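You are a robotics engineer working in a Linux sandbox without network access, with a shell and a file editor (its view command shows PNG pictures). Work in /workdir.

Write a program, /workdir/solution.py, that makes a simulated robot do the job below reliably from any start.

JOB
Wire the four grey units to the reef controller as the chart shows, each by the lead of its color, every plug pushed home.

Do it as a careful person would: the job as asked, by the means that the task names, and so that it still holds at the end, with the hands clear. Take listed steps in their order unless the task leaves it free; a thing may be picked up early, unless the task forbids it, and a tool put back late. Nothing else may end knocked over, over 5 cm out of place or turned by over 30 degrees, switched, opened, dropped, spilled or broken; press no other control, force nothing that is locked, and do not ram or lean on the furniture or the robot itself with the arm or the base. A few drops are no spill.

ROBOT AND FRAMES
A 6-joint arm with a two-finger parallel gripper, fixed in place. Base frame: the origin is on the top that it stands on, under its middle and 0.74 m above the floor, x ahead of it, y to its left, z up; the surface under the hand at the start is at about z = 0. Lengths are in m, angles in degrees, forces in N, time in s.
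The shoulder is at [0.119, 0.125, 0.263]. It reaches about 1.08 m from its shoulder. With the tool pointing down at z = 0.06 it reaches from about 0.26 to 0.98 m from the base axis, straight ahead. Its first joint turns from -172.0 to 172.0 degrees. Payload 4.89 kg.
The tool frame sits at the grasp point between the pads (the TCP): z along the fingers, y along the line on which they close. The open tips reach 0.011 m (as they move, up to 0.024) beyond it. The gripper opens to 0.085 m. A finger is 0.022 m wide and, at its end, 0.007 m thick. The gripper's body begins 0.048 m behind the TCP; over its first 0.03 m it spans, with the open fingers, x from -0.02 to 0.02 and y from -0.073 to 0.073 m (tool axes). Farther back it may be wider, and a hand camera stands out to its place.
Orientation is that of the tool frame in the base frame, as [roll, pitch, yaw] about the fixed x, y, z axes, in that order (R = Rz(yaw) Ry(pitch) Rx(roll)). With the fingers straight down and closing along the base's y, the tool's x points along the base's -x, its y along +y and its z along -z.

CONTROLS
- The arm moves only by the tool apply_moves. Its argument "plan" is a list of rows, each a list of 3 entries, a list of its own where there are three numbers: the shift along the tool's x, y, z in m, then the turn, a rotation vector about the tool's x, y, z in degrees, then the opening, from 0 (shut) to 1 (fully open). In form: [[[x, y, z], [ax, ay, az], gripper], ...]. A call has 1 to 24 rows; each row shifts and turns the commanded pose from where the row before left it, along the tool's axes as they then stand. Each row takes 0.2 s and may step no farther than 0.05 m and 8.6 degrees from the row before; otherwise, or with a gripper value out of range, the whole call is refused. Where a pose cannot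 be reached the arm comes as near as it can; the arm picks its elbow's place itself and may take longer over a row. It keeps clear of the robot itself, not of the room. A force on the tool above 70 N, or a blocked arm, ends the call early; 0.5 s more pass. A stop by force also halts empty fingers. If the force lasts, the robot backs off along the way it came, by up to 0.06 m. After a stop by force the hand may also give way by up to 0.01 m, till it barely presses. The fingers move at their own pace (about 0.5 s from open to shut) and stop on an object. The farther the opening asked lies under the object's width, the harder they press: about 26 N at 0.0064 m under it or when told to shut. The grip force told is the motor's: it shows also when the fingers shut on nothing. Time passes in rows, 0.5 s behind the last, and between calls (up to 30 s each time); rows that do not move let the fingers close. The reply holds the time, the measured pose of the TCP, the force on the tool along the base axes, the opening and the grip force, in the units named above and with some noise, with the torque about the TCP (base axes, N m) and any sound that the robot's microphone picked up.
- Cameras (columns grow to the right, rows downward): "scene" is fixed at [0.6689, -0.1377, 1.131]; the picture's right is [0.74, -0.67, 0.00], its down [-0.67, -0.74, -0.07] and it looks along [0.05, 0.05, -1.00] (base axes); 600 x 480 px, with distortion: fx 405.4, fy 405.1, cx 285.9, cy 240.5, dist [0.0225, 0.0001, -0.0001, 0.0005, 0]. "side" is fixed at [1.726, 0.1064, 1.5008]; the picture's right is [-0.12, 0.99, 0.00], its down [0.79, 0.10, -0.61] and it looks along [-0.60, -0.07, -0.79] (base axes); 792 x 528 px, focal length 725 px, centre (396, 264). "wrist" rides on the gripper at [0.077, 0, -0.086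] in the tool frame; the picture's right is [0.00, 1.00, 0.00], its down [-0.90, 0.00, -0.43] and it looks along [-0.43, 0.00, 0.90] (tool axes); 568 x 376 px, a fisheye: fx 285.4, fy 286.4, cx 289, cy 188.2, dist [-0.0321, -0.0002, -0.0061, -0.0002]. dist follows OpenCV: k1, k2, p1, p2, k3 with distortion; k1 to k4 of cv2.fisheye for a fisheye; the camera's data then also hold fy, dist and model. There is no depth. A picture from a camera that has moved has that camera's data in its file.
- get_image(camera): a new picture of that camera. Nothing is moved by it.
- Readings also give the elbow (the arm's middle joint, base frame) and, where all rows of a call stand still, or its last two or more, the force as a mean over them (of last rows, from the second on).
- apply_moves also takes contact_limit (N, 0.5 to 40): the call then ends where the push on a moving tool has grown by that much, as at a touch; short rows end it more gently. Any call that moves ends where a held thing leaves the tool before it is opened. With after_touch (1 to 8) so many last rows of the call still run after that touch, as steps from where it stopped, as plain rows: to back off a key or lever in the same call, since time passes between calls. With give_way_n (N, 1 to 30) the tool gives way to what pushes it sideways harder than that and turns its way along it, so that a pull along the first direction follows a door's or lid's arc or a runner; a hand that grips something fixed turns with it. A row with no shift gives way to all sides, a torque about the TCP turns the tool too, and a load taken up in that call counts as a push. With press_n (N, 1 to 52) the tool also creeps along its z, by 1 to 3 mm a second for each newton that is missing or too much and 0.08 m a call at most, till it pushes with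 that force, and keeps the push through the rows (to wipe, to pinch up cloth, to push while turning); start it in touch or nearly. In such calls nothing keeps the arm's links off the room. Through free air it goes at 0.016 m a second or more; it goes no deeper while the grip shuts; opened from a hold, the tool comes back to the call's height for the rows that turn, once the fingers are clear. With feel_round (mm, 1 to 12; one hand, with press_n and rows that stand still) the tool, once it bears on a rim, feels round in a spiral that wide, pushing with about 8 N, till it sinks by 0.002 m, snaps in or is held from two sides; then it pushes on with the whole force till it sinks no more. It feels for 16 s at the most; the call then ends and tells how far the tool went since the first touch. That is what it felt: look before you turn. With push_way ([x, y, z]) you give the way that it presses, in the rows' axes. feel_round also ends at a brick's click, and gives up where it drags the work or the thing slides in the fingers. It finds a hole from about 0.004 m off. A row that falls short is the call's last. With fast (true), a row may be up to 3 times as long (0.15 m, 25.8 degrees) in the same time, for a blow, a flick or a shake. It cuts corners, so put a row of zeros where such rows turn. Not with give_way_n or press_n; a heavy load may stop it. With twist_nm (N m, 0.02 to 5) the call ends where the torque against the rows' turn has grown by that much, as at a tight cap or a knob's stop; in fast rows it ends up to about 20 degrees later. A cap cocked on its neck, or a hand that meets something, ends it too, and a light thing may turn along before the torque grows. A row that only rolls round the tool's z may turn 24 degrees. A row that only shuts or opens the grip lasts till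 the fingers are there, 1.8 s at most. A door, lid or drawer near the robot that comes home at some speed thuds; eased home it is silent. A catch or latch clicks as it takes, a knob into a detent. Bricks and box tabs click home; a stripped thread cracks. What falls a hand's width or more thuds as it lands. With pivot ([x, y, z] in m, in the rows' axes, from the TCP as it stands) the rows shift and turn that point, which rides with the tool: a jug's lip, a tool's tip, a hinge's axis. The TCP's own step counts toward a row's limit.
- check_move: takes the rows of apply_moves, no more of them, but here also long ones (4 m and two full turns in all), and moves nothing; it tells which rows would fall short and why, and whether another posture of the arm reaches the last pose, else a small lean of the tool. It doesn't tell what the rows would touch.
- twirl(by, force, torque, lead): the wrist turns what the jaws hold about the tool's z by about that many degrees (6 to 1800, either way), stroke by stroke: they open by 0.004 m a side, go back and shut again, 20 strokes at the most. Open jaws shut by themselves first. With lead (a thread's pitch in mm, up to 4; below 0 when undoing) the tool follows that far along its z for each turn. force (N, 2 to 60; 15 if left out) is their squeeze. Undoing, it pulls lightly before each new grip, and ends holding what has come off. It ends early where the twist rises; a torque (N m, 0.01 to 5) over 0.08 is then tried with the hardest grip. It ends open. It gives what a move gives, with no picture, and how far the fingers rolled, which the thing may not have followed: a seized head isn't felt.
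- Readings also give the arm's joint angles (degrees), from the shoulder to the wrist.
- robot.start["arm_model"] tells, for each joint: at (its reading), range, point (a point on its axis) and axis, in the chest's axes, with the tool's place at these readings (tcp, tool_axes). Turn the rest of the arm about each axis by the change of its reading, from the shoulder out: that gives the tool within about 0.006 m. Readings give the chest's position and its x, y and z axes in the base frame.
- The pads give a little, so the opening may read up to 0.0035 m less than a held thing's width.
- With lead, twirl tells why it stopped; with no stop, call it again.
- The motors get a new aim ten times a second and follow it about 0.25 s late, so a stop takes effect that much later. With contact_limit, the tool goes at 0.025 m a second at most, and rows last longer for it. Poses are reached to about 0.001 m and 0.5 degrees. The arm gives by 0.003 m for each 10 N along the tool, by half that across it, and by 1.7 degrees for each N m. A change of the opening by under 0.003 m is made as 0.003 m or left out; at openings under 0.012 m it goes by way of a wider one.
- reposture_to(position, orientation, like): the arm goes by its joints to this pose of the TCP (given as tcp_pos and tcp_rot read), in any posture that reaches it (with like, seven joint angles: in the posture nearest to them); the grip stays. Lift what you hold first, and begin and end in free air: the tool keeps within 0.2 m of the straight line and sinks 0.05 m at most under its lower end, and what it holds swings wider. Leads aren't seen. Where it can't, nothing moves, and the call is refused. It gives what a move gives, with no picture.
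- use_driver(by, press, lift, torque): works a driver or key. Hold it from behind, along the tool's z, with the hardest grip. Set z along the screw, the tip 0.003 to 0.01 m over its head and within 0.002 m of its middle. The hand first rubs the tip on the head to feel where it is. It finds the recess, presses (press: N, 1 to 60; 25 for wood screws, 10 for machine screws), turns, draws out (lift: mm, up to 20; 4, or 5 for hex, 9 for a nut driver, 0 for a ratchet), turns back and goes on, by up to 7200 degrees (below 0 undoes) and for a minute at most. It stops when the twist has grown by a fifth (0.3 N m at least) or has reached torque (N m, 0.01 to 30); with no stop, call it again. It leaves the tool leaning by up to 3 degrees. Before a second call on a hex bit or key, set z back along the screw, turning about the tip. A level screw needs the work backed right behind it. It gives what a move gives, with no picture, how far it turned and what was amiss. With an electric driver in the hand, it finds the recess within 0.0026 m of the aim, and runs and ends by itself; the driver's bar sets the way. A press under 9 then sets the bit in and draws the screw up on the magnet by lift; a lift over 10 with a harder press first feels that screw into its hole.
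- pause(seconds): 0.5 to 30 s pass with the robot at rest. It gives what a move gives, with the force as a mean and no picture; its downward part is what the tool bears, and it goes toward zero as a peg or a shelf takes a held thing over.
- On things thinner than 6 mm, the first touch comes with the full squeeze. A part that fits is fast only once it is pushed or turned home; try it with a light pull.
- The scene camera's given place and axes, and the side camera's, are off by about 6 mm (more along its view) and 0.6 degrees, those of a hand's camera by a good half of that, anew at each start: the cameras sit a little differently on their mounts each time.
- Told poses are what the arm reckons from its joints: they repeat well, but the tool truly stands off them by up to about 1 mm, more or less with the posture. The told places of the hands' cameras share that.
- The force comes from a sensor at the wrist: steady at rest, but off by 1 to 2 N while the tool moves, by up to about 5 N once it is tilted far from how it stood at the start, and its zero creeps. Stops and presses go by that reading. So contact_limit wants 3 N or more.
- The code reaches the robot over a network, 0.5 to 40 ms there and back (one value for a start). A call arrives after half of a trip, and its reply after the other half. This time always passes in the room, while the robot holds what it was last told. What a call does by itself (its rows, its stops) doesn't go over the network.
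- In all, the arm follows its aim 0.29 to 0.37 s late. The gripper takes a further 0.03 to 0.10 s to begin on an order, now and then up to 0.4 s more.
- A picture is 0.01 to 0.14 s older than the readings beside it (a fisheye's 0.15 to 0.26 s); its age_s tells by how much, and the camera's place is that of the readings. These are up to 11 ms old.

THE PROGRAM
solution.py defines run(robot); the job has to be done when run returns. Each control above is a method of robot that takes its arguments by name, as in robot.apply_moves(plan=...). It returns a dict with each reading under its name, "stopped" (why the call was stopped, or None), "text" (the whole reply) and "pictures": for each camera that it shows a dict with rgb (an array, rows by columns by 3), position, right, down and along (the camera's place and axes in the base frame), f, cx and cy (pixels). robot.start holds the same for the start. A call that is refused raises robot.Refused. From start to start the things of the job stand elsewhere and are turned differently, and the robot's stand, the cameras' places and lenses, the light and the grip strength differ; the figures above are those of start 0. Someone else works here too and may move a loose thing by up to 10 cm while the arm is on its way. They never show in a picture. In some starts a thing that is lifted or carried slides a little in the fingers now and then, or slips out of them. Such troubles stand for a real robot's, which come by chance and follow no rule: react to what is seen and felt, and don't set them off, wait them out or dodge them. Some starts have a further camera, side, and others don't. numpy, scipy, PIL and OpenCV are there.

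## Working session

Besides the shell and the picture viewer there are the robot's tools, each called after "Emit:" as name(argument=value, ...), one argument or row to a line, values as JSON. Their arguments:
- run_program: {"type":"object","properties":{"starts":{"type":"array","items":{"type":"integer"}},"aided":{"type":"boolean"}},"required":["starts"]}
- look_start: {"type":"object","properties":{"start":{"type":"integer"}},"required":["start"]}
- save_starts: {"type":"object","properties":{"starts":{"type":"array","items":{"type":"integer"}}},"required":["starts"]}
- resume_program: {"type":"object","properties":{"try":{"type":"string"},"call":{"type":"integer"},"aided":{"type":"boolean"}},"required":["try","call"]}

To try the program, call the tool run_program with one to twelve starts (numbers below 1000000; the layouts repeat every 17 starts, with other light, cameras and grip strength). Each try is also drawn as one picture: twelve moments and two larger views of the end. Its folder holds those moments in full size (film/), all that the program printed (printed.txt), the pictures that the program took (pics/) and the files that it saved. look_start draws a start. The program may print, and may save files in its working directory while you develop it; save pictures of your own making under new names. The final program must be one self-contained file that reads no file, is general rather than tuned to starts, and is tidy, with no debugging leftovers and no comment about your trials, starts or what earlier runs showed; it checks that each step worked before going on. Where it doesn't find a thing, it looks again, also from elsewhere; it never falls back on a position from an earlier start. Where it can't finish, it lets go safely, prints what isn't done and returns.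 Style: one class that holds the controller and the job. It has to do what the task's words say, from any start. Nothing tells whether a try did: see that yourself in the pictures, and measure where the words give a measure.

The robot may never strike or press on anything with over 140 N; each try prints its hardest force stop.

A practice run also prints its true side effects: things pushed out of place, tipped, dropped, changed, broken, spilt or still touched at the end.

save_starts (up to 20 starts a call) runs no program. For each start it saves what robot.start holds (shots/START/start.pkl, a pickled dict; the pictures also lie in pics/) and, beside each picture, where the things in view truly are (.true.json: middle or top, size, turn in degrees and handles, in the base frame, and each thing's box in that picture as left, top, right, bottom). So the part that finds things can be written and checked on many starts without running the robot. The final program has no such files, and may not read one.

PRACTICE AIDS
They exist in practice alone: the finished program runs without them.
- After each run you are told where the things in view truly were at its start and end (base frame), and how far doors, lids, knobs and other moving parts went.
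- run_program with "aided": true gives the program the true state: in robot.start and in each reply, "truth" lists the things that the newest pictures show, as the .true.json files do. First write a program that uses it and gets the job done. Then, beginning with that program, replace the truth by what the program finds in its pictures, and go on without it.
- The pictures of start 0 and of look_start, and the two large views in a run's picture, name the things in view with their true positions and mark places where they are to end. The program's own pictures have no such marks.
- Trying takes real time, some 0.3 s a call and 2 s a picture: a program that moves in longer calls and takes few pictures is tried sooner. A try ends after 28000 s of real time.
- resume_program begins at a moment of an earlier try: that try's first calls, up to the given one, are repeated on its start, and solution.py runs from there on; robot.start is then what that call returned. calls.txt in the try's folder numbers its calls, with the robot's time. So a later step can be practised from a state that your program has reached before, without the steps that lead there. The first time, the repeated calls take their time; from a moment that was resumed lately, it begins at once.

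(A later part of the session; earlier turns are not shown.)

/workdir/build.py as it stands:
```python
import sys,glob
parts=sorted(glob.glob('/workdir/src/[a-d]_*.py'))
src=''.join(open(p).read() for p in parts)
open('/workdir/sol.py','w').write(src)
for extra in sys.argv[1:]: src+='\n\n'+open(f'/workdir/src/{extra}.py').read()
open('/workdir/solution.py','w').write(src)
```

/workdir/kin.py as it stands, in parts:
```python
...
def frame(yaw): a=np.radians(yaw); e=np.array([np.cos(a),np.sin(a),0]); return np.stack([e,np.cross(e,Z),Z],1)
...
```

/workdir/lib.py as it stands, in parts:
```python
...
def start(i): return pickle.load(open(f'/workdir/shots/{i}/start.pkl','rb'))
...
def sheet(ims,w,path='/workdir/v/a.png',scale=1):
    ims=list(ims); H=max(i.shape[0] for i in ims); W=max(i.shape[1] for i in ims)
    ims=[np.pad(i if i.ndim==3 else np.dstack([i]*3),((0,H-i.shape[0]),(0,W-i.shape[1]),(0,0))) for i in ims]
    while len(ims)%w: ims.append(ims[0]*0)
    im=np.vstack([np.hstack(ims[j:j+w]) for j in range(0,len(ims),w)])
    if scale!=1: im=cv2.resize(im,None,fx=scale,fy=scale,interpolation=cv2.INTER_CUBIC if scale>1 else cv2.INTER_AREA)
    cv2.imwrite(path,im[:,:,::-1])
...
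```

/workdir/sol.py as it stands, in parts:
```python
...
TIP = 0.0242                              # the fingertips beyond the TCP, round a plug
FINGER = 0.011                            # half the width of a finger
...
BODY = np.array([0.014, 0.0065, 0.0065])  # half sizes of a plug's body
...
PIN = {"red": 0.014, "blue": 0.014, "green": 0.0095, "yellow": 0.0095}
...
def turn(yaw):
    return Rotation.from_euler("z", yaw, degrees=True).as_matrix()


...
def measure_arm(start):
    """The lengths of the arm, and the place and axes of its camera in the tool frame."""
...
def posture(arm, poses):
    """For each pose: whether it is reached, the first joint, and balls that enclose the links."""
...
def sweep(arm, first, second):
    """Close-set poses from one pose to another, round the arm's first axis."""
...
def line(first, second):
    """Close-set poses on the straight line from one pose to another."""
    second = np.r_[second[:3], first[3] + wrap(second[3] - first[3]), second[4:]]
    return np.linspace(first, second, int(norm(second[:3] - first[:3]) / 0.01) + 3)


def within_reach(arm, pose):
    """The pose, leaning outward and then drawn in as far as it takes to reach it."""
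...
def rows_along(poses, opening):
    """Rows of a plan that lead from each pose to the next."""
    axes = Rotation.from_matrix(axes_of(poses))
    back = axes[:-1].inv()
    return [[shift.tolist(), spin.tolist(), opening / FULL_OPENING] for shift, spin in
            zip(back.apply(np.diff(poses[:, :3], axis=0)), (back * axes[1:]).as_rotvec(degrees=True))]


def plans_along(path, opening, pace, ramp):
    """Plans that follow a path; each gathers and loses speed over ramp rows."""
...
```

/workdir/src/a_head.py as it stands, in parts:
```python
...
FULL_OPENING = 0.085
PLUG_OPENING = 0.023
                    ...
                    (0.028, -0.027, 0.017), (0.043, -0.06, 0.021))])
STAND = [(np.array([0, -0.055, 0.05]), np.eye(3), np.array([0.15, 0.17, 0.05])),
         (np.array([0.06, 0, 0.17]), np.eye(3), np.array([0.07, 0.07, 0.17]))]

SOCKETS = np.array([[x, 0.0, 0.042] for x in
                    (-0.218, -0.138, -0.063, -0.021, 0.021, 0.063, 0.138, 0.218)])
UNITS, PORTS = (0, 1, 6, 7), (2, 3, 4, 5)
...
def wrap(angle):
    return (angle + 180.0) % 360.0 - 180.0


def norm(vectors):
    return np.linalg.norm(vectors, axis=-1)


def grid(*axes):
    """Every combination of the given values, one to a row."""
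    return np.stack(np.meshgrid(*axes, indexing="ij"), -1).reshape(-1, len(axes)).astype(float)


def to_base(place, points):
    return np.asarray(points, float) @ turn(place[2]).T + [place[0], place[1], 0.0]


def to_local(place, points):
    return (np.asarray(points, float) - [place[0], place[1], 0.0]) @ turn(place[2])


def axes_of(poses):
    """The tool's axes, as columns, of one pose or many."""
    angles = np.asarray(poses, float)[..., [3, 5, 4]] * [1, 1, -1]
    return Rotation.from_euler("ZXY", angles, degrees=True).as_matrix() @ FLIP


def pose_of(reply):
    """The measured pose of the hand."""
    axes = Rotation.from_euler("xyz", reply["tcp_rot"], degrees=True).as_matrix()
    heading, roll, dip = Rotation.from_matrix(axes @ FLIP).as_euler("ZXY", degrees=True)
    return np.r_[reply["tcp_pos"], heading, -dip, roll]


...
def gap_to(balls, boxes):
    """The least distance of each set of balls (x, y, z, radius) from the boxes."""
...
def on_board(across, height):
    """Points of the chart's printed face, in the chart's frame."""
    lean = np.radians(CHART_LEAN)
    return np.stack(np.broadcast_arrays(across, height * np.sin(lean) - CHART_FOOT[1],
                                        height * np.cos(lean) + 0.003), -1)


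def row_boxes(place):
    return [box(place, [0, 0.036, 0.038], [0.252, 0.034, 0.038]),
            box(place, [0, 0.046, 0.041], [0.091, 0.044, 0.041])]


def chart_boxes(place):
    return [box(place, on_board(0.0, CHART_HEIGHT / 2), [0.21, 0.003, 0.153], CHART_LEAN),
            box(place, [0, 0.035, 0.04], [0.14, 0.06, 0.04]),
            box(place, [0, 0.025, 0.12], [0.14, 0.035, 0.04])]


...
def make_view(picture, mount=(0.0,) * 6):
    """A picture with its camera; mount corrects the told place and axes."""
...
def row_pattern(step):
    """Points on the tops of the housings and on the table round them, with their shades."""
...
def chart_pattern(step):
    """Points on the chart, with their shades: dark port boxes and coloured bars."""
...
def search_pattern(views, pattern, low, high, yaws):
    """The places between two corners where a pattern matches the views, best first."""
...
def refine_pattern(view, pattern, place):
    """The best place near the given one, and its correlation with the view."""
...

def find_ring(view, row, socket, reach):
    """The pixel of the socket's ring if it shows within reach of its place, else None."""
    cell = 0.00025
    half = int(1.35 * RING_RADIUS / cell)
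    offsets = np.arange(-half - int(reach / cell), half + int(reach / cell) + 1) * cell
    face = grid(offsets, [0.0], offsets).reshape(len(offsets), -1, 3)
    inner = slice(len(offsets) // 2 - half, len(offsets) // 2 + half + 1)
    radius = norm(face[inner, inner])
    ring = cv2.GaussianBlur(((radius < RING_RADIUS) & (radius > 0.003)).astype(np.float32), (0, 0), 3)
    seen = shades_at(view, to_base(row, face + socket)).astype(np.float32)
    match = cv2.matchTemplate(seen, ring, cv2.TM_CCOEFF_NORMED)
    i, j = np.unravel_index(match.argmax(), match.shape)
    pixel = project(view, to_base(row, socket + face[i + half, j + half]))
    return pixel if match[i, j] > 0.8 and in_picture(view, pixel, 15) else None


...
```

```bash
cd /workdir && python - <<'E'
s=open('/workdir/src/a_head.py').read()
a=s.index('STAND = ['); b=s.index('\nSOCKETS =')
s=s[:a]+'''STAND = [(np.array(centre), np.eye(3), np.array(half)) for centre, half in   # plate, foot, pole
         (([0, -0.055, 0.05], [0.155, 0.175, 0.055]), ([0.06, 0, 0.17], [0.087, 0.087, 0.18]),
          ([-0.075, -0.165, 0.5], [0.048, 0.048, 0.5]))]
'''+s[b:]
open('/workdir/src/a_head.py','w').write(s)
E
cat > src/d_1move.py <<'E'


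class ReefWiring:
    """Drives the arm and does the job. A step that fails raises RuntimeError."""

    def __init__(self, robot):
        self.robot = robot
        self.arm = measure_arm(robot.start)
        self.reply = robot.start
        self.pose = pose_of(robot.start)
        self.opening = FULL_OPENING
        self.mount = np.zeros(6)
        self.sounds = []
        self.row = self.chart = self.chart_home = None
        self.seated = {}

    # ------------------------------------------------------------- moving

    def apply(self, plan, **guard):
        """Runs a plan, and tells whether it ran to its end."""
        self.reply = self.robot.apply_moves(plan=plan, **guard)
        self.pose = pose_of(self.reply)
        self.sounds += [text for text in self.reply["text"].splitlines() if text.startswith("heard")]
        return not self.reply["stopped"]

    def follow(self, path, pace=0.045, ramp=2):
        for plan in plans_along(path, self.opening, pace, ramp):
            if not self.apply(plan):
                raise RuntimeError("a move was stopped: " + self.reply["stopped"])

    def glide(self, goal, pace=0.02, **guard):
        """Goes straight to a pose near by, and tells whether nothing stopped the hand."""
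        return all(self.apply(plan, **guard)
                   for plan in plans_along(line(self.pose, goal), self.opening, pace, 1))

    def set_opening(self, opening):
        self.opening = opening
        self.apply(rows_along(np.array([self.pose] * 4), opening))
        return self.reply["gripper_width"]

    def clearance(self, poses, mind_chart=True):
        """The room to spare round the arm at each pose; below zero where it can't go."""
        stance = posture(self.arm, poses)
        moving = np.hstack([stance.outer, stance.hand])
        gaps = [gap_to(moving, STAND + row_boxes(self.row)), gap_to(stance.inner, STAND[2:]),
                (stance.outer[..., 2] - stance.outer[..., 3]).min(1) - 0.03]
        if mind_chart:
            gaps.append(gap_to(np.hstack([stance.inner, moving]), chart_boxes(self.chart)) - 0.012)
        return np.where(stance.reached, np.min(gaps, 0), -1.0)

    def route(self, start, goal, lowest=0.13):
        """A clear path that crosses no lower than the given height, or None."""
        ends = np.array([start, goal])
        room = np.minimum(self.clearance(ends), 0.015) - 0.003
        for height in np.arange(lowest, 0.6, 0.04):
            tops = [end if end[2] >= height else within_reach(self.arm, np.r_[end[:2], height, end[3:]])
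                    for end in ends]
            corners = [start, *tops, goal]
            path = np.vstack([sweep(self.arm, *pair) for pair in zip(corners, corners[1:])])
            wanted = (room + 0.05 * norm(path[:, None, :3] - ends[:, :3])).min(1)
            if (self.clearance(path) > np.minimum(wanted, min(room.max(), 0.012))).all():
                return path
        return None

    def feasible(self, path):
        poses = path[np.linspace(0, len(path) - 1, min(len(path), 21)).astype(int)]
        return "short" not in self.robot.check_move(plan=rows_along(poses, self.opening))["text"]

    def travel(self, goals, lowest=0.13, **gait):
        """Goes to the first of the goals that the arm can get to, and returns it."""
        goals = np.atleast_2d(goals)
        for goal in goals[self.clearance(goals) > 0][:12]:
            path = self.route(self.pose, goal, lowest)
            if path is not None and self.feasible(path):
                self.follow(path, **gait)
                return goal
        raise RuntimeError("the arm finds no clear way")

    # ------------------------------------------------------------ looking

    def picture(self):
        return self.robot.get_image(camera="wrist")["pictures"]["wrist"]

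    def view(self):
        return make_view(self.picture(), self.mount)

    def aim_at(self, target, distance, heading=0.0, pitch=20.0):
        """Points the camera at a point of the row's frame, as nearly as it can in the way asked.

        The heading is counted from the row's inward direction.
        """
        changes = grid(np.arange(-180, 180, 20), np.arange(-30, 31, 10),
                       np.arange(-40, 41, 10), (1.0, 1.25, 1.5))
        changes = changes[np.argsort(norm((changes - [0, 0, 0, 1]) / [70, 20, 18, 0.35]))[:900]]
        poses = np.zeros((len(changes), 6))
        poses[:, 3:] = changes[:, :3] + [self.row[2] + 90 + heading, pitch, 0]
        sight = self.arm.eye_axes @ [0.0, -0.2, 0.98]
        reach = self.arm.eye + distance * changes[:, 3:] * sight
        poses[:, :3] = to_base(self.row, target) - np.einsum("nij,nj->ni", axes_of(poses), reach)
        self.travel(poses[(poses[:, 2] > 0.1) & (self.clearance(poses) > 0.015)])
E
cat > src/d_2setup.py <<'E'

    def find_bench(self):
        """Finds the row of housings and the chart, looking round from where the hand is."""
        fixed = [make_view(picture) for picture in self.robot.start["pictures"].values()]
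        top = within_reach(self.arm, np.r_[self.pose[:2], 0.46, self.pose[3], 0, 0])
        wrist = top[:3] - self.arm.hand * axes_of(top)[:, 2]
        facing = posture(self.arm, top).swing[0] + 180
        self.follow(line(self.pose, top))
        views = []
        for pitch, headings in ((10, (-110, 0, 110)), (45, (135, 45, -45, -135))):
            for heading in headings:
                path = sweep(self.arm, self.pose, np.r_[self.pose[:3], facing + heading, pitch, 0])
                path[:, :3] = wrist + self.arm.hand * axes_of(path)[:, :, 2]
                path[0, :3] = self.pose[:3]
                self.follow(path)
                views.append(self.view())
            rows = search_pattern(fixed + views, row_pattern(0.011), (-0.2, -0.9), (1.0, 0.9),
                                  np.arange(0.0, 360.0, 4.0))
            row_score, self.row = best_place(fixed + views, row_pattern(0.004), rows)
            behind = to_base(self.row, [0, 0.3, 0])[:2]
            charts = search_pattern(fixed + views, chart_pattern(0.018), behind - 0.3, behind + 0.3,
                                    self.row[2] + np.arange(-40.0, 41.0, 4.0))
            chart_score, self.chart = best_place(fixed + views, chart_pattern(0.006), charts)
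            self.note(row_score, self.row, chart_score, self.chart)
            if row_score > 0.6 and chart_score > 0.5:
                self.opening = PLUG_OPENING
                return
        self.row = self.chart = None
        raise RuntimeError("the controller and the chart aren't in sight")
E
python - <<'E'
s=open('/workdir/src/a_head.py').read()
s=s.replace('''def find_ring(''','''def best_place(views, pattern, places):
    """The best correlation and the mean place, over the views, of the likeliest of the places."""
    fits = np.array([[np.r_[refine_pattern(view, pattern, place)] for view in views] for place in places])
    fit = fits[(np.maximum(fits[..., 0], 0) ** 3).sum(1).argmax()]
    trust = np.maximum(fit[:, 0], 0.01) ** 12 * [10 if view.fisheye else 1 for view in views]
    return fit[:, 0].max(), np.average(fit[:, 1:], 0, trust)


def find_ring(''')
open('/workdir/src/a_head.py','w').write(s)
E
cat > src/dev.py <<'E'
import pickle,time,traceback,sys,inspect
np.set_printoptions(precision=4,suppress=True,linewidth=220)
class Dev(ReefWiring):
    def __init__(s,robot):
        super().__init__(robot); s.pics=[]; s.log=open('log.txt','w'); s.calls=0
    def note(s,*a): print(f"{s.reply['clock']:6.1f} {inspect.stack()[1].function}:",*[np.round(x,4) if isinstance(x,(float,np.ndarray)) else x for x in a],file=s.log,flush=True)
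    def picture(s):
        o=s.robot.get_image(camera='wrist'); p=o['pictures']['wrist']
        tag='/'.join(f.function for f in inspect.stack()[1:4][::-1] if f.function not in('view',))
        s.pics.append(dict(p=p,tag=tag,pose=s.pose,truth=o.get('truth'),row=s.row,chart=s.chart,mount=s.mount,width=s.reply['gripper_width'],clock=s.reply['clock'],seated=dict(s.seated)))
        s.note('pic',len(s.pics)-1,tag)
        return p
    def apply(s,plan,**g):
        n=len(s.sounds); r=super().apply(plan,**g)
        if not r or len(s.sounds)>n: s.note(s.reply['stopped'],s.sounds[n:],s.pose,s.reply['contact_force'])
        return r
    def save(s): pickle.dump(dict(pics=s.pics,start=s.robot.start,row=s.row,chart=s.chart,mount=s.mount),open('dev.pkl','wb'))
E
cat > src/x2.py <<'E'
def run(robot):
    j=Dev(robot)
    try:
        j.find_bench()
        ch=to_local(j.row,to_base(j.chart,on_board(0,0.13)))
        for a in [(ch,0.3,j.chart[2]-j.row[2],55),([-0.17,0,0.045],0.2,0,55),([0,0,0.045],0.2,0,55),([0.17,0,0.045],0.2,0,55),([0.1,0,0.045],0.25,120,0),([0.4,0.12,0],0.45,0,15),([-0.1,0,0.045],0.25,-120,0),([-0.4,0.12,0],0.45,0,15)]:
            try: j.aim_at(*a); j.picture(); j.note(a,to_local(j.row,j.pose[:3]),wrap(j.pose[3]-j.row[2]-90),j.pose[4:])
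            except RuntimeError as e: j.note(a,e)
    except Exception: traceback.print_exc()
    j.save()
E
python build.py dev x2
```

```text
(no output)
```

Emit:
run_program(
  starts=[1,12,8],
  aided=true,
)

```text
start 1: the program ran to its end; ended at 60 s after 29 calls; force stops 0; side effects: none; picture: runs/009_start1/film.png
truly, at the start (base frame, m): red control lead middle [0.261, -0.325, 0.004]; red plug middle [0.134, -0.256, 0.007], turned 31.0 degrees; red plug middle [0.253, -0.183, 0.007], turned 31.0 degrees; blue control lead middle [0.739, 0.282, 0.003]; blue plug middle [0.648, 0.349, 0.007], turned 39.0 degrees; blue plug middle [0.69, 0.384, 0.007], turned 39.0 degrees; green control lead middle [0.363, -0.341, 0.003]; green plug middle [0.26, -0.301, 0.007], turned 55.0 degrees; green plug middle [0.291, -0.257, 0.007], turned 55.0 degrees; yellow control lead middle [0.827, 0.168, 0.003]; yellow plug middle [0.706, 0.244, 0.007], turned 28.0 degrees; yellow plug middle [0.829, 0.311, 0.007], turned 28.0 degrees; wiring chart middle [0.346, 0.081, 0.133], turned 42.0 degrees
truly, at the end (base frame, m): red control lead middle [0.261, -0.325, 0.004]; red plug middle [0.134, -0.256, 0.007], turned 31.0 degrees; red plug middle [0.253, -0.183, 0.007], turned 31.0 degrees; blue control lead middle [0.739, 0.282, 0.003]; blue plug middle [0.648, 0.349, 0.007], turned 39.0 degrees; blue plug middle [0.69, 0.384, 0.007], turned 39.0 degrees; green control lead middle [0.363, -0.341, 0.003]; green plug middle [0.26, -0.301, 0.007], turned 55.0 degrees; green plug middle [0.291, -0.257, 0.007], turned 55.0 degrees; yellow control lead middle [0.827, 0.168, 0.003]; yellow plug middle [0.706, 0.244, 0.007], turned 28.0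 degrees; yellow plug middle [0.829, 0.311, 0.007], turned 28.0 degrees; wiring chart middle [0.346, 0.081, 0.133], turned 42.0 degrees

start 12: the program ran to its end; ended at 59 s after 29 calls; force stops 0; side effects: none; picture: runs/009_start12/film.png
truly, at the start (base frame, m): red control lead middle [0.385, -0.149, 0.052]; red plug middle [0.269, -0.197, 0.007], turned 75.0 degrees; red plug middle [0.306, -0.062, 0.007], turned 75.0 degrees; blue control lead middle [0.93, 0.195, 0.003]; blue plug middle [0.817, 0.196, 0.007], turned 76.0 degrees; blue plug middle [0.83, 0.248, 0.007], turned 75.0 degrees; green control lead middle [0.346, -0.376, 0.003]; green plug middle [0.268, -0.298, 0.007], turned 31.0 degrees; green plug middle [0.314, -0.27, 0.007], turned 31.0 degrees; yellow control lead middle [0.852, 0.205, 0.004]; yellow plug middle [0.711, 0.231, 0.007], turned 50.0 degrees; yellow plug middle [0.801, 0.338, 0.007], turned 50.0 degrees; wiring chart middle [0.419, 0.22, 0.133], turned 49.0 degrees
truly, at the end (base frame, m): red control lead middle [0.385, -0.149, 0.052]; red plug middle [0.269, -0.197, 0.007], turned 75.0 degrees; red plug middle [0.306, -0.062, 0.007], turned 75.0 degrees; blue control lead middle [0.93, 0.195, 0.003]; blue plug middle [0.817, 0.196, 0.007], turned 76.0 degrees; blue plug middle [0.83, 0.248, 0.007], turned 75.0 degrees; green control lead middle [0.346, -0.376, 0.003]; green plug middle [0.268, -0.298, 0.007], turned 31.0 degrees; green plug middle [0.314, -0.27, 0.007], turned 31.0 degrees; yellow control lead middle [0.852, 0.205, 0.004]; yellow plug middle [0.711, 0.231, 0.007], turned 50.0 degrees; yellow plug middle [0.801, 0.338, 0.007], turned 50.0 degrees; wiring chart middle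 [0.419, 0.22, 0.133], turned 49.0 degrees

start 8: the program ran to its end; ended at 66 s after 33 calls; force stops 0; side effects: none; picture: runs/009_start8/film.png
truly, at the start (base frame, m): red control lead middle [0.887, 0.51, 0.003]; red plug middle [0.965, 0.387, 0.007], turned -176.0 degrees; red plug middle [0.825, 0.378, 0.007], turned -176.0 degrees; blue control lead middle [0.128, 0.279, 0.003]; blue plug middle [0.216, 0.207, 0.007], turned -143.0 degrees; blue plug middle [0.173, 0.175, 0.007], turned -143.0 degrees; green control lead middle [0.842, 0.268, 0.003]; green plug middle [0.922, 0.192, 0.007], turned -148.0 degrees; green plug middle [0.876, 0.163, 0.007], turned -148.0 degrees; yellow control lead middle [0.143, 0.541, 0.003]; yellow plug middle [0.222, 0.422, 0.007], turned -176.0 degrees; yellow plug middle [0.082, 0.412, 0.007], turned -176.0 degrees; wiring chart middle [0.543, 0.102, 0.133], turned 173.0 degrees
truly, at the end (base frame, m): red control lead middle [0.887, 0.51, 0.003]; red plug middle [0.965, 0.387, 0.007], turned -176.0 degrees; red plug middle [0.825, 0.378, 0.007], turned -176.0 degrees; blue control lead middle [0.128, 0.279, 0.003]; blue plug middle [0.216, 0.207, 0.007], turned -143.0 degrees; blue plug middle [0.173, 0.175, 0.007], turned -143.0 degrees; green control lead middle [0.842, 0.268, 0.003]; green plug middle [0.922, 0.192, 0.007], turned -148.0 degrees; green plug middle [0.876, 0.163, 0.007], turned -148.0 degrees; yellow control lead middle [0.143, 0.541, 0.003]; yellow plug middle [0.222, 0.422, 0.007], turned -176.0 degrees; yellow plug middle [0.082, 0.412, 0.007], turned -176.0 degrees
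```

```bash
cd /workdir; grep -hv pic runs/009_start*/log.txt | cut -c1-170; cat >> lib.py <<'E'
def dev(run): return pickle.load(open(f'/workdir/runs/{run}/dev.pkl','rb'))
E
python -c "
import lib
ims=[]
for r in ['009_start1','009_start12','009_start8']:
    P=lib.dev(r)['pics']; ims+=[p['p']['rgb'] for p in P[3:]]
lib.sheet(ims,4,scale=0.75)"
```

```text
  13.6 find_bench: 0.9058 [ 0.5731 -0.0678 44.8724] 0.7636 [ 0.3475  0.088  42.3529]
  33.3 run: (array([-0.0513,  0.238 ,  0.1156]), 0.3, np.float64(-2.519511595649), 55) [0.0005 0.0741 0.2299] 17.4828 [54.7004 -0.1734]
  35.8 run: ([-0.17, 0, 0.045], 0.2, 0, 55) [-0.1079 -0.0737  0.102 ] 40.1565 [45.3    -0.0703]
  39.2 run: ([0, 0, 0.045], 0.2, 0, 55) [ 0.062  -0.0733  0.1016] 39.8401 [45.1004  0.2118]
  43.8 run: ([0.17, 0, 0.045], 0.2, 0, 55) [ 0.1083 -0.0743  0.1033] -39.9845 [45.0004 -0.2121]
  50.8 run: ([0.1, 0, 0.045], 0.25, 120, 0) [0.1132 0.0079 0.2013] 120.0273 [-0.1  0.2]
  55.3 run: ([0.4, 0.12, 0], 0.45, 0, 15) [0.4003 0.0602 0.3466] 0.0801 [15.2001  0.193 ]
  59.8 run: ([-0.1, 0, 0.045], 0.25, -120, 0) [-0.1     0.0319  0.1991] -120.208 [  0.2031 -10.0999]
  59.8 run: ([-0.4, 0.12, 0], 0.45, 0, 15) the arm finds no clear way
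  14.4 find_bench: 0.8753 [ 0.5721 -0.0646 45.0259] 0.7708 [ 0.4192  0.2235 48.8601]
  33.6 run: (array([0.0978, 0.2804, 0.1156]), 0.3, np.float64(3.8341864992982764), 55) [0.1105 0.1097 0.2295] 3.6375 [54.8002  0.1153]
  36.6 run: ([-0.17, 0, 0.045], 0.2, 0, 55) [-0.1069 -0.0742  0.1014] 40.0741 [44.9  0. ]
  39.1 run: ([0, 0, 0.045], 0.2, 0, 55) [ 0.0627 -0.0724  0.1018] 40.0741 [44.9  0. ]
  42.8 run: ([0.17, 0, 0.045], 0.2, 0, 55) [ 0.1085 -0.0739  0.102 ] -40.0141 [44.9004  0.2125]
  49.8 run: ([0.1, 0, 0.045], 0.25, 120, 0) [0.113  0.0083 0.2019] 119.8741 [-0.4  0. ]
  54.3 run: ([0.4, 0.12, 0], 0.45, 0, 15) [0.4012 0.0609 0.3459] 0.2763 [14.8003  0.3867]
  58.8 run: ([-0.1, 0, 0.045], 0.25, -120, 0) [-0.0893 -0.0048  0.2007] -119.9954 [-10.0002   0.3939]
  58.8 run: ([-0.4, 0.12, 0], 0.45, 0, 15) the arm finds no clear way
  15.3 find_bench: 0.9082 [  0.5385   0.4476 180.2897] 0.7709 [  0.5363   0.1055 173.258 ]
  33.1 run: (array([0.0001, 0.3109, 0.1156]), 0.3, np.float64(-7.031652394509109), 55) [-0.0204  0.1427  0.2306] -7.1897 [55.  0.]
  35.7 run: ([-0.17, 0, 0.045], 0.2, 0, 55) [-0.1368 -0.0897  0.1018] 20.1265 [45.2007 -0.2819]
  38.0 run: ([0, 0, 0.045], 0.2, 0, 55) [ 0.0002 -0.0959  0.1018] 0.2399 [44.8   -0.071]
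  40.5 run: ([0.17, 0, 0.045], 0.2, 0, 55) [ 0.17   -0.0963  0.1022] -0.2603 [44.9    -0.0708]
  49.0 run: ([0.1, 0, 0.045], 0.25, 120, 0) [0.1101 0.0106 0.2022] 139.9098 [ 0.1 -0.3]
  57.0 run: ([0.4, 0.12, 0], 0.45, 0, 15) [0.399  0.0611 0.3487] 0.0844 [15.     -0.0966]
  61.5 run: ([-0.1, 0, 0.045], 0.25, -120, 0) [-0.1131  0.0085  0.2007] -120.0895 [-0.1 -0.1]
  66.3 run: ([-0.4, 0.12, 0], 0.45, 0, 15) [-0.3243  0.0844  0.3409] 19.9156 [15.0225  9.7616]
```

View /workdir/v/a.png

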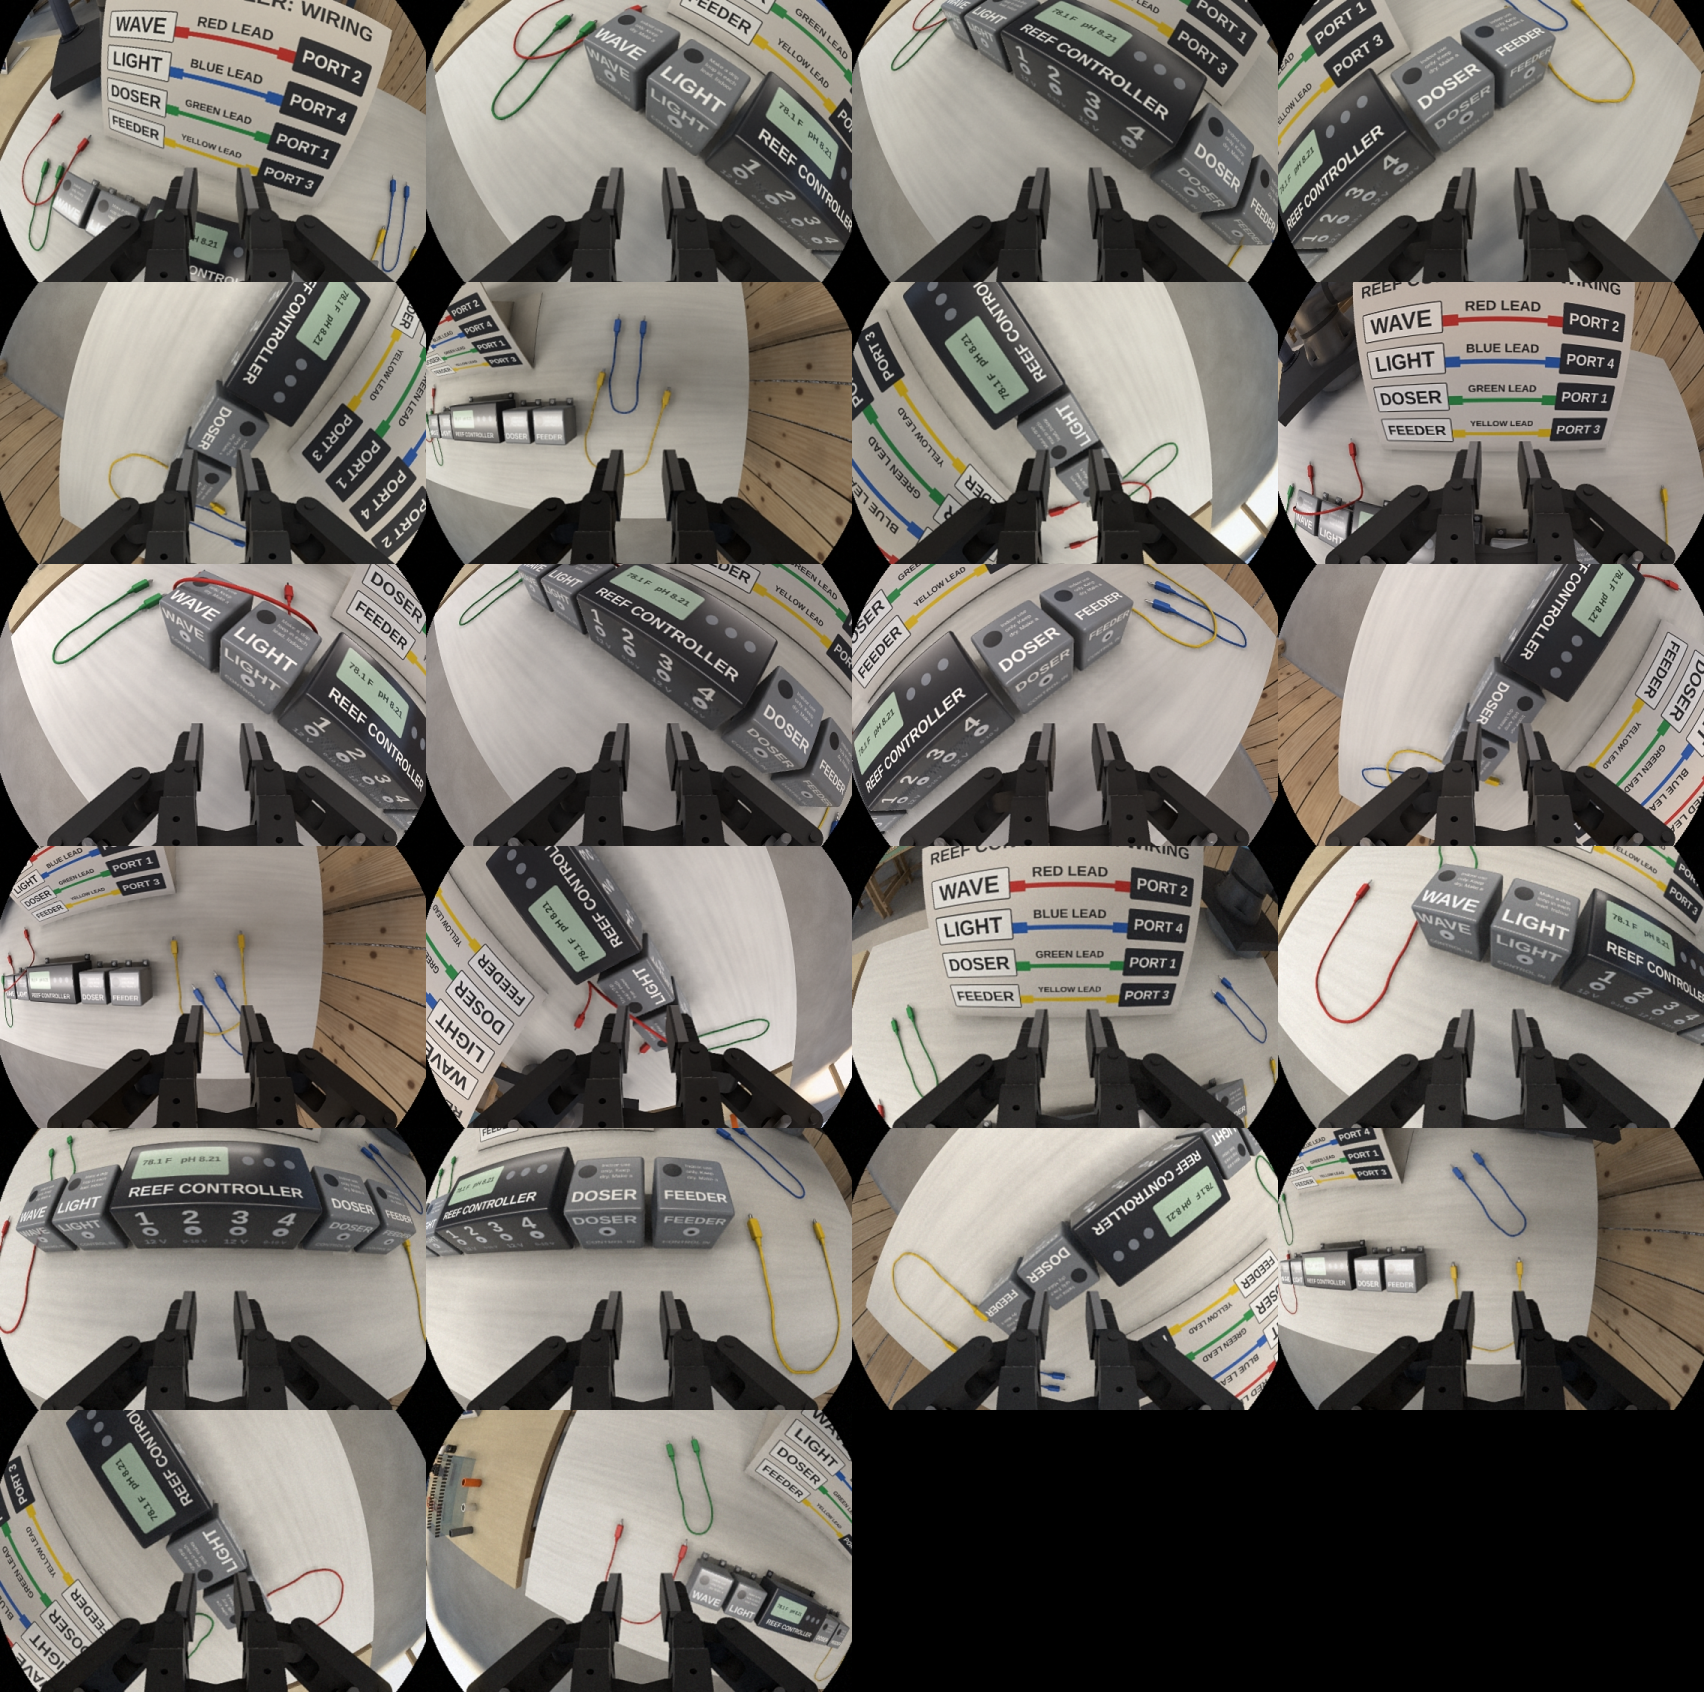

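```bash
cd /workdir && python - <<'E'
s=open('/workdir/src/d_1move.py').read()
s=s[:s.index('    def aim_at(')]+'''    def aim_at(self, target, offset, heading=0.0):
        """Points the camera at a target from about that offset, both in the row's frame.

        The heading that the hand prefers is counted from the row's inward direction.
        """
        *angles, aside, stretch = grid(np.arange(-180, 180, 20), np.arange(-35, 66, 10),
                                       np.arange(-40, 41, 10), (-0.6, 0, 0.6), (1.0, 1.25, 1.5)).T
        poses = np.zeros((len(aside), 6))
        poses[:, 3:] = np.transpose(angles) + [self.row[2] + 90 + heading, 0, 0]
        axes = axes_of(poses)
        sight = np.einsum("nij,nj->ni", axes @ self.arm.eye_axes, np.outer(aside, [1, 0, 0]) + [0, -0.2, 1])
        eyes = -sight * (norm(offset) * stretch / norm(sight))[:, None]
        poses[:, :3] = to_base(self.row, target) + eyes - axes @ self.arm.eye
        cost = norm(np.c_[(eyes @ turn(self.row[2]) - offset) / (0.25 * norm(offset)),
                          angles[0] / 60, angles[2] / 25, aside / 0.4])
        poses = poses[np.argsort(cost + 100 * (poses[:, 2] < 0.09))[:4000]]
        self.travel(poses[self.clearance(poses) > 0.015])
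'''
open('/workdir/src/d_1move.py','w').write(s)
E
cat >> src/b_arm.py <<'E'


def grip_poses(plug, styles, floor=0.0015):
    """Poses that hold a plug with the given turns, slants and rolls, the tips above the floor."""
    poses = np.zeros((len(styles), 6))
    poses[:, 3:] = styles + [plug[3], plug[4], 0.0]
    axes = axes_of(poses)
    corner = FINGER * np.abs(axes[:, 2, 0]) + (PLUG_OPENING / 2 + 0.007) * np.abs(axes[:, 2, 1])
    poses[:, :3] = plug[:3] - 0.001 * axes_of(plug)[:, 0]
    poses[:, 2] = np.maximum(plug[2] - BODY[2], floor + corner)
    poses[:, :3] -= TIP * axes[:, :, 2]
    return poses
E
cat >> src/dev.py <<'E'
def true_plugs(truth,row=None):
    out=[]
    for t in truth or []:
        if t['name'].endswith('plug'):
            c=t['name'].split()[0]; q=np.r_[t['centre'],t['yaw']+90,90-t['tilt'],0.]
            q[:3]+=axes_of(q)[:,0]*(0.010-PIN[c])/2; out.append((c,q))
    return out
E
cat > src/x2.py <<'E'
def run(robot):
    j=Dev(robot)
    try:
        j.find_bench()
        ch=to_local(j.row,to_base(j.chart,on_board(0,0.13)))
        for a in [(ch,[0,-0.22,0.22]),([0.17,0,0.045],[0,-0.15,0.17]),([0,0,0.045],[0,-0.15,0.17]),([-0.17,0,0.045],[0,-0.15,0.17]),([-0.4,0.1,0],[0,0,0.45]),([-0.1,0,0.045],[0,-0.16,0.17],-130),([0.1,0,0.045],[0,-0.16,0.17],130),([0.4,0.1,0],[0,0,0.45])]:
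            try: j.aim_at(*a); j.picture(); j.note(a,to_local(j.row,j.pose[:3]),wrap(j.pose[3]-j.row[2]-90),j.pose[4:])
            except RuntimeError as e: j.note(a,e)
        P={tuple(q[:2].round(2)):(c,q) for p in j.pics for c,q in true_plugs(p['truth'])}; done=set()
        for c,q in P.values():
            g=grip_poses(q,grid([0],[8,20,30],[0])); g[:,2]+=0.07
            if c in done or not (j.clearance(g)>0.01).any(): continue
            try:
                side=turn(q[3]-j.row[2])[:,1]*0.09
                j.aim_at(to_local(j.row,q[:3]),side+[0,0,0.2],q[3]-j.row[2]-90); j.picture(); j.pics[-1]['plug']=(c,q)
                j.travel(g[j.clearance(g)>0.01]); j.picture(); j.pics[-1]['plug']=(c,q); done.add(c)
            except RuntimeError as e: j.note(c,e)
    except Exception: traceback.print_exc()
    j.save()
E
python build.py dev x2
```

```text
(no output)
```

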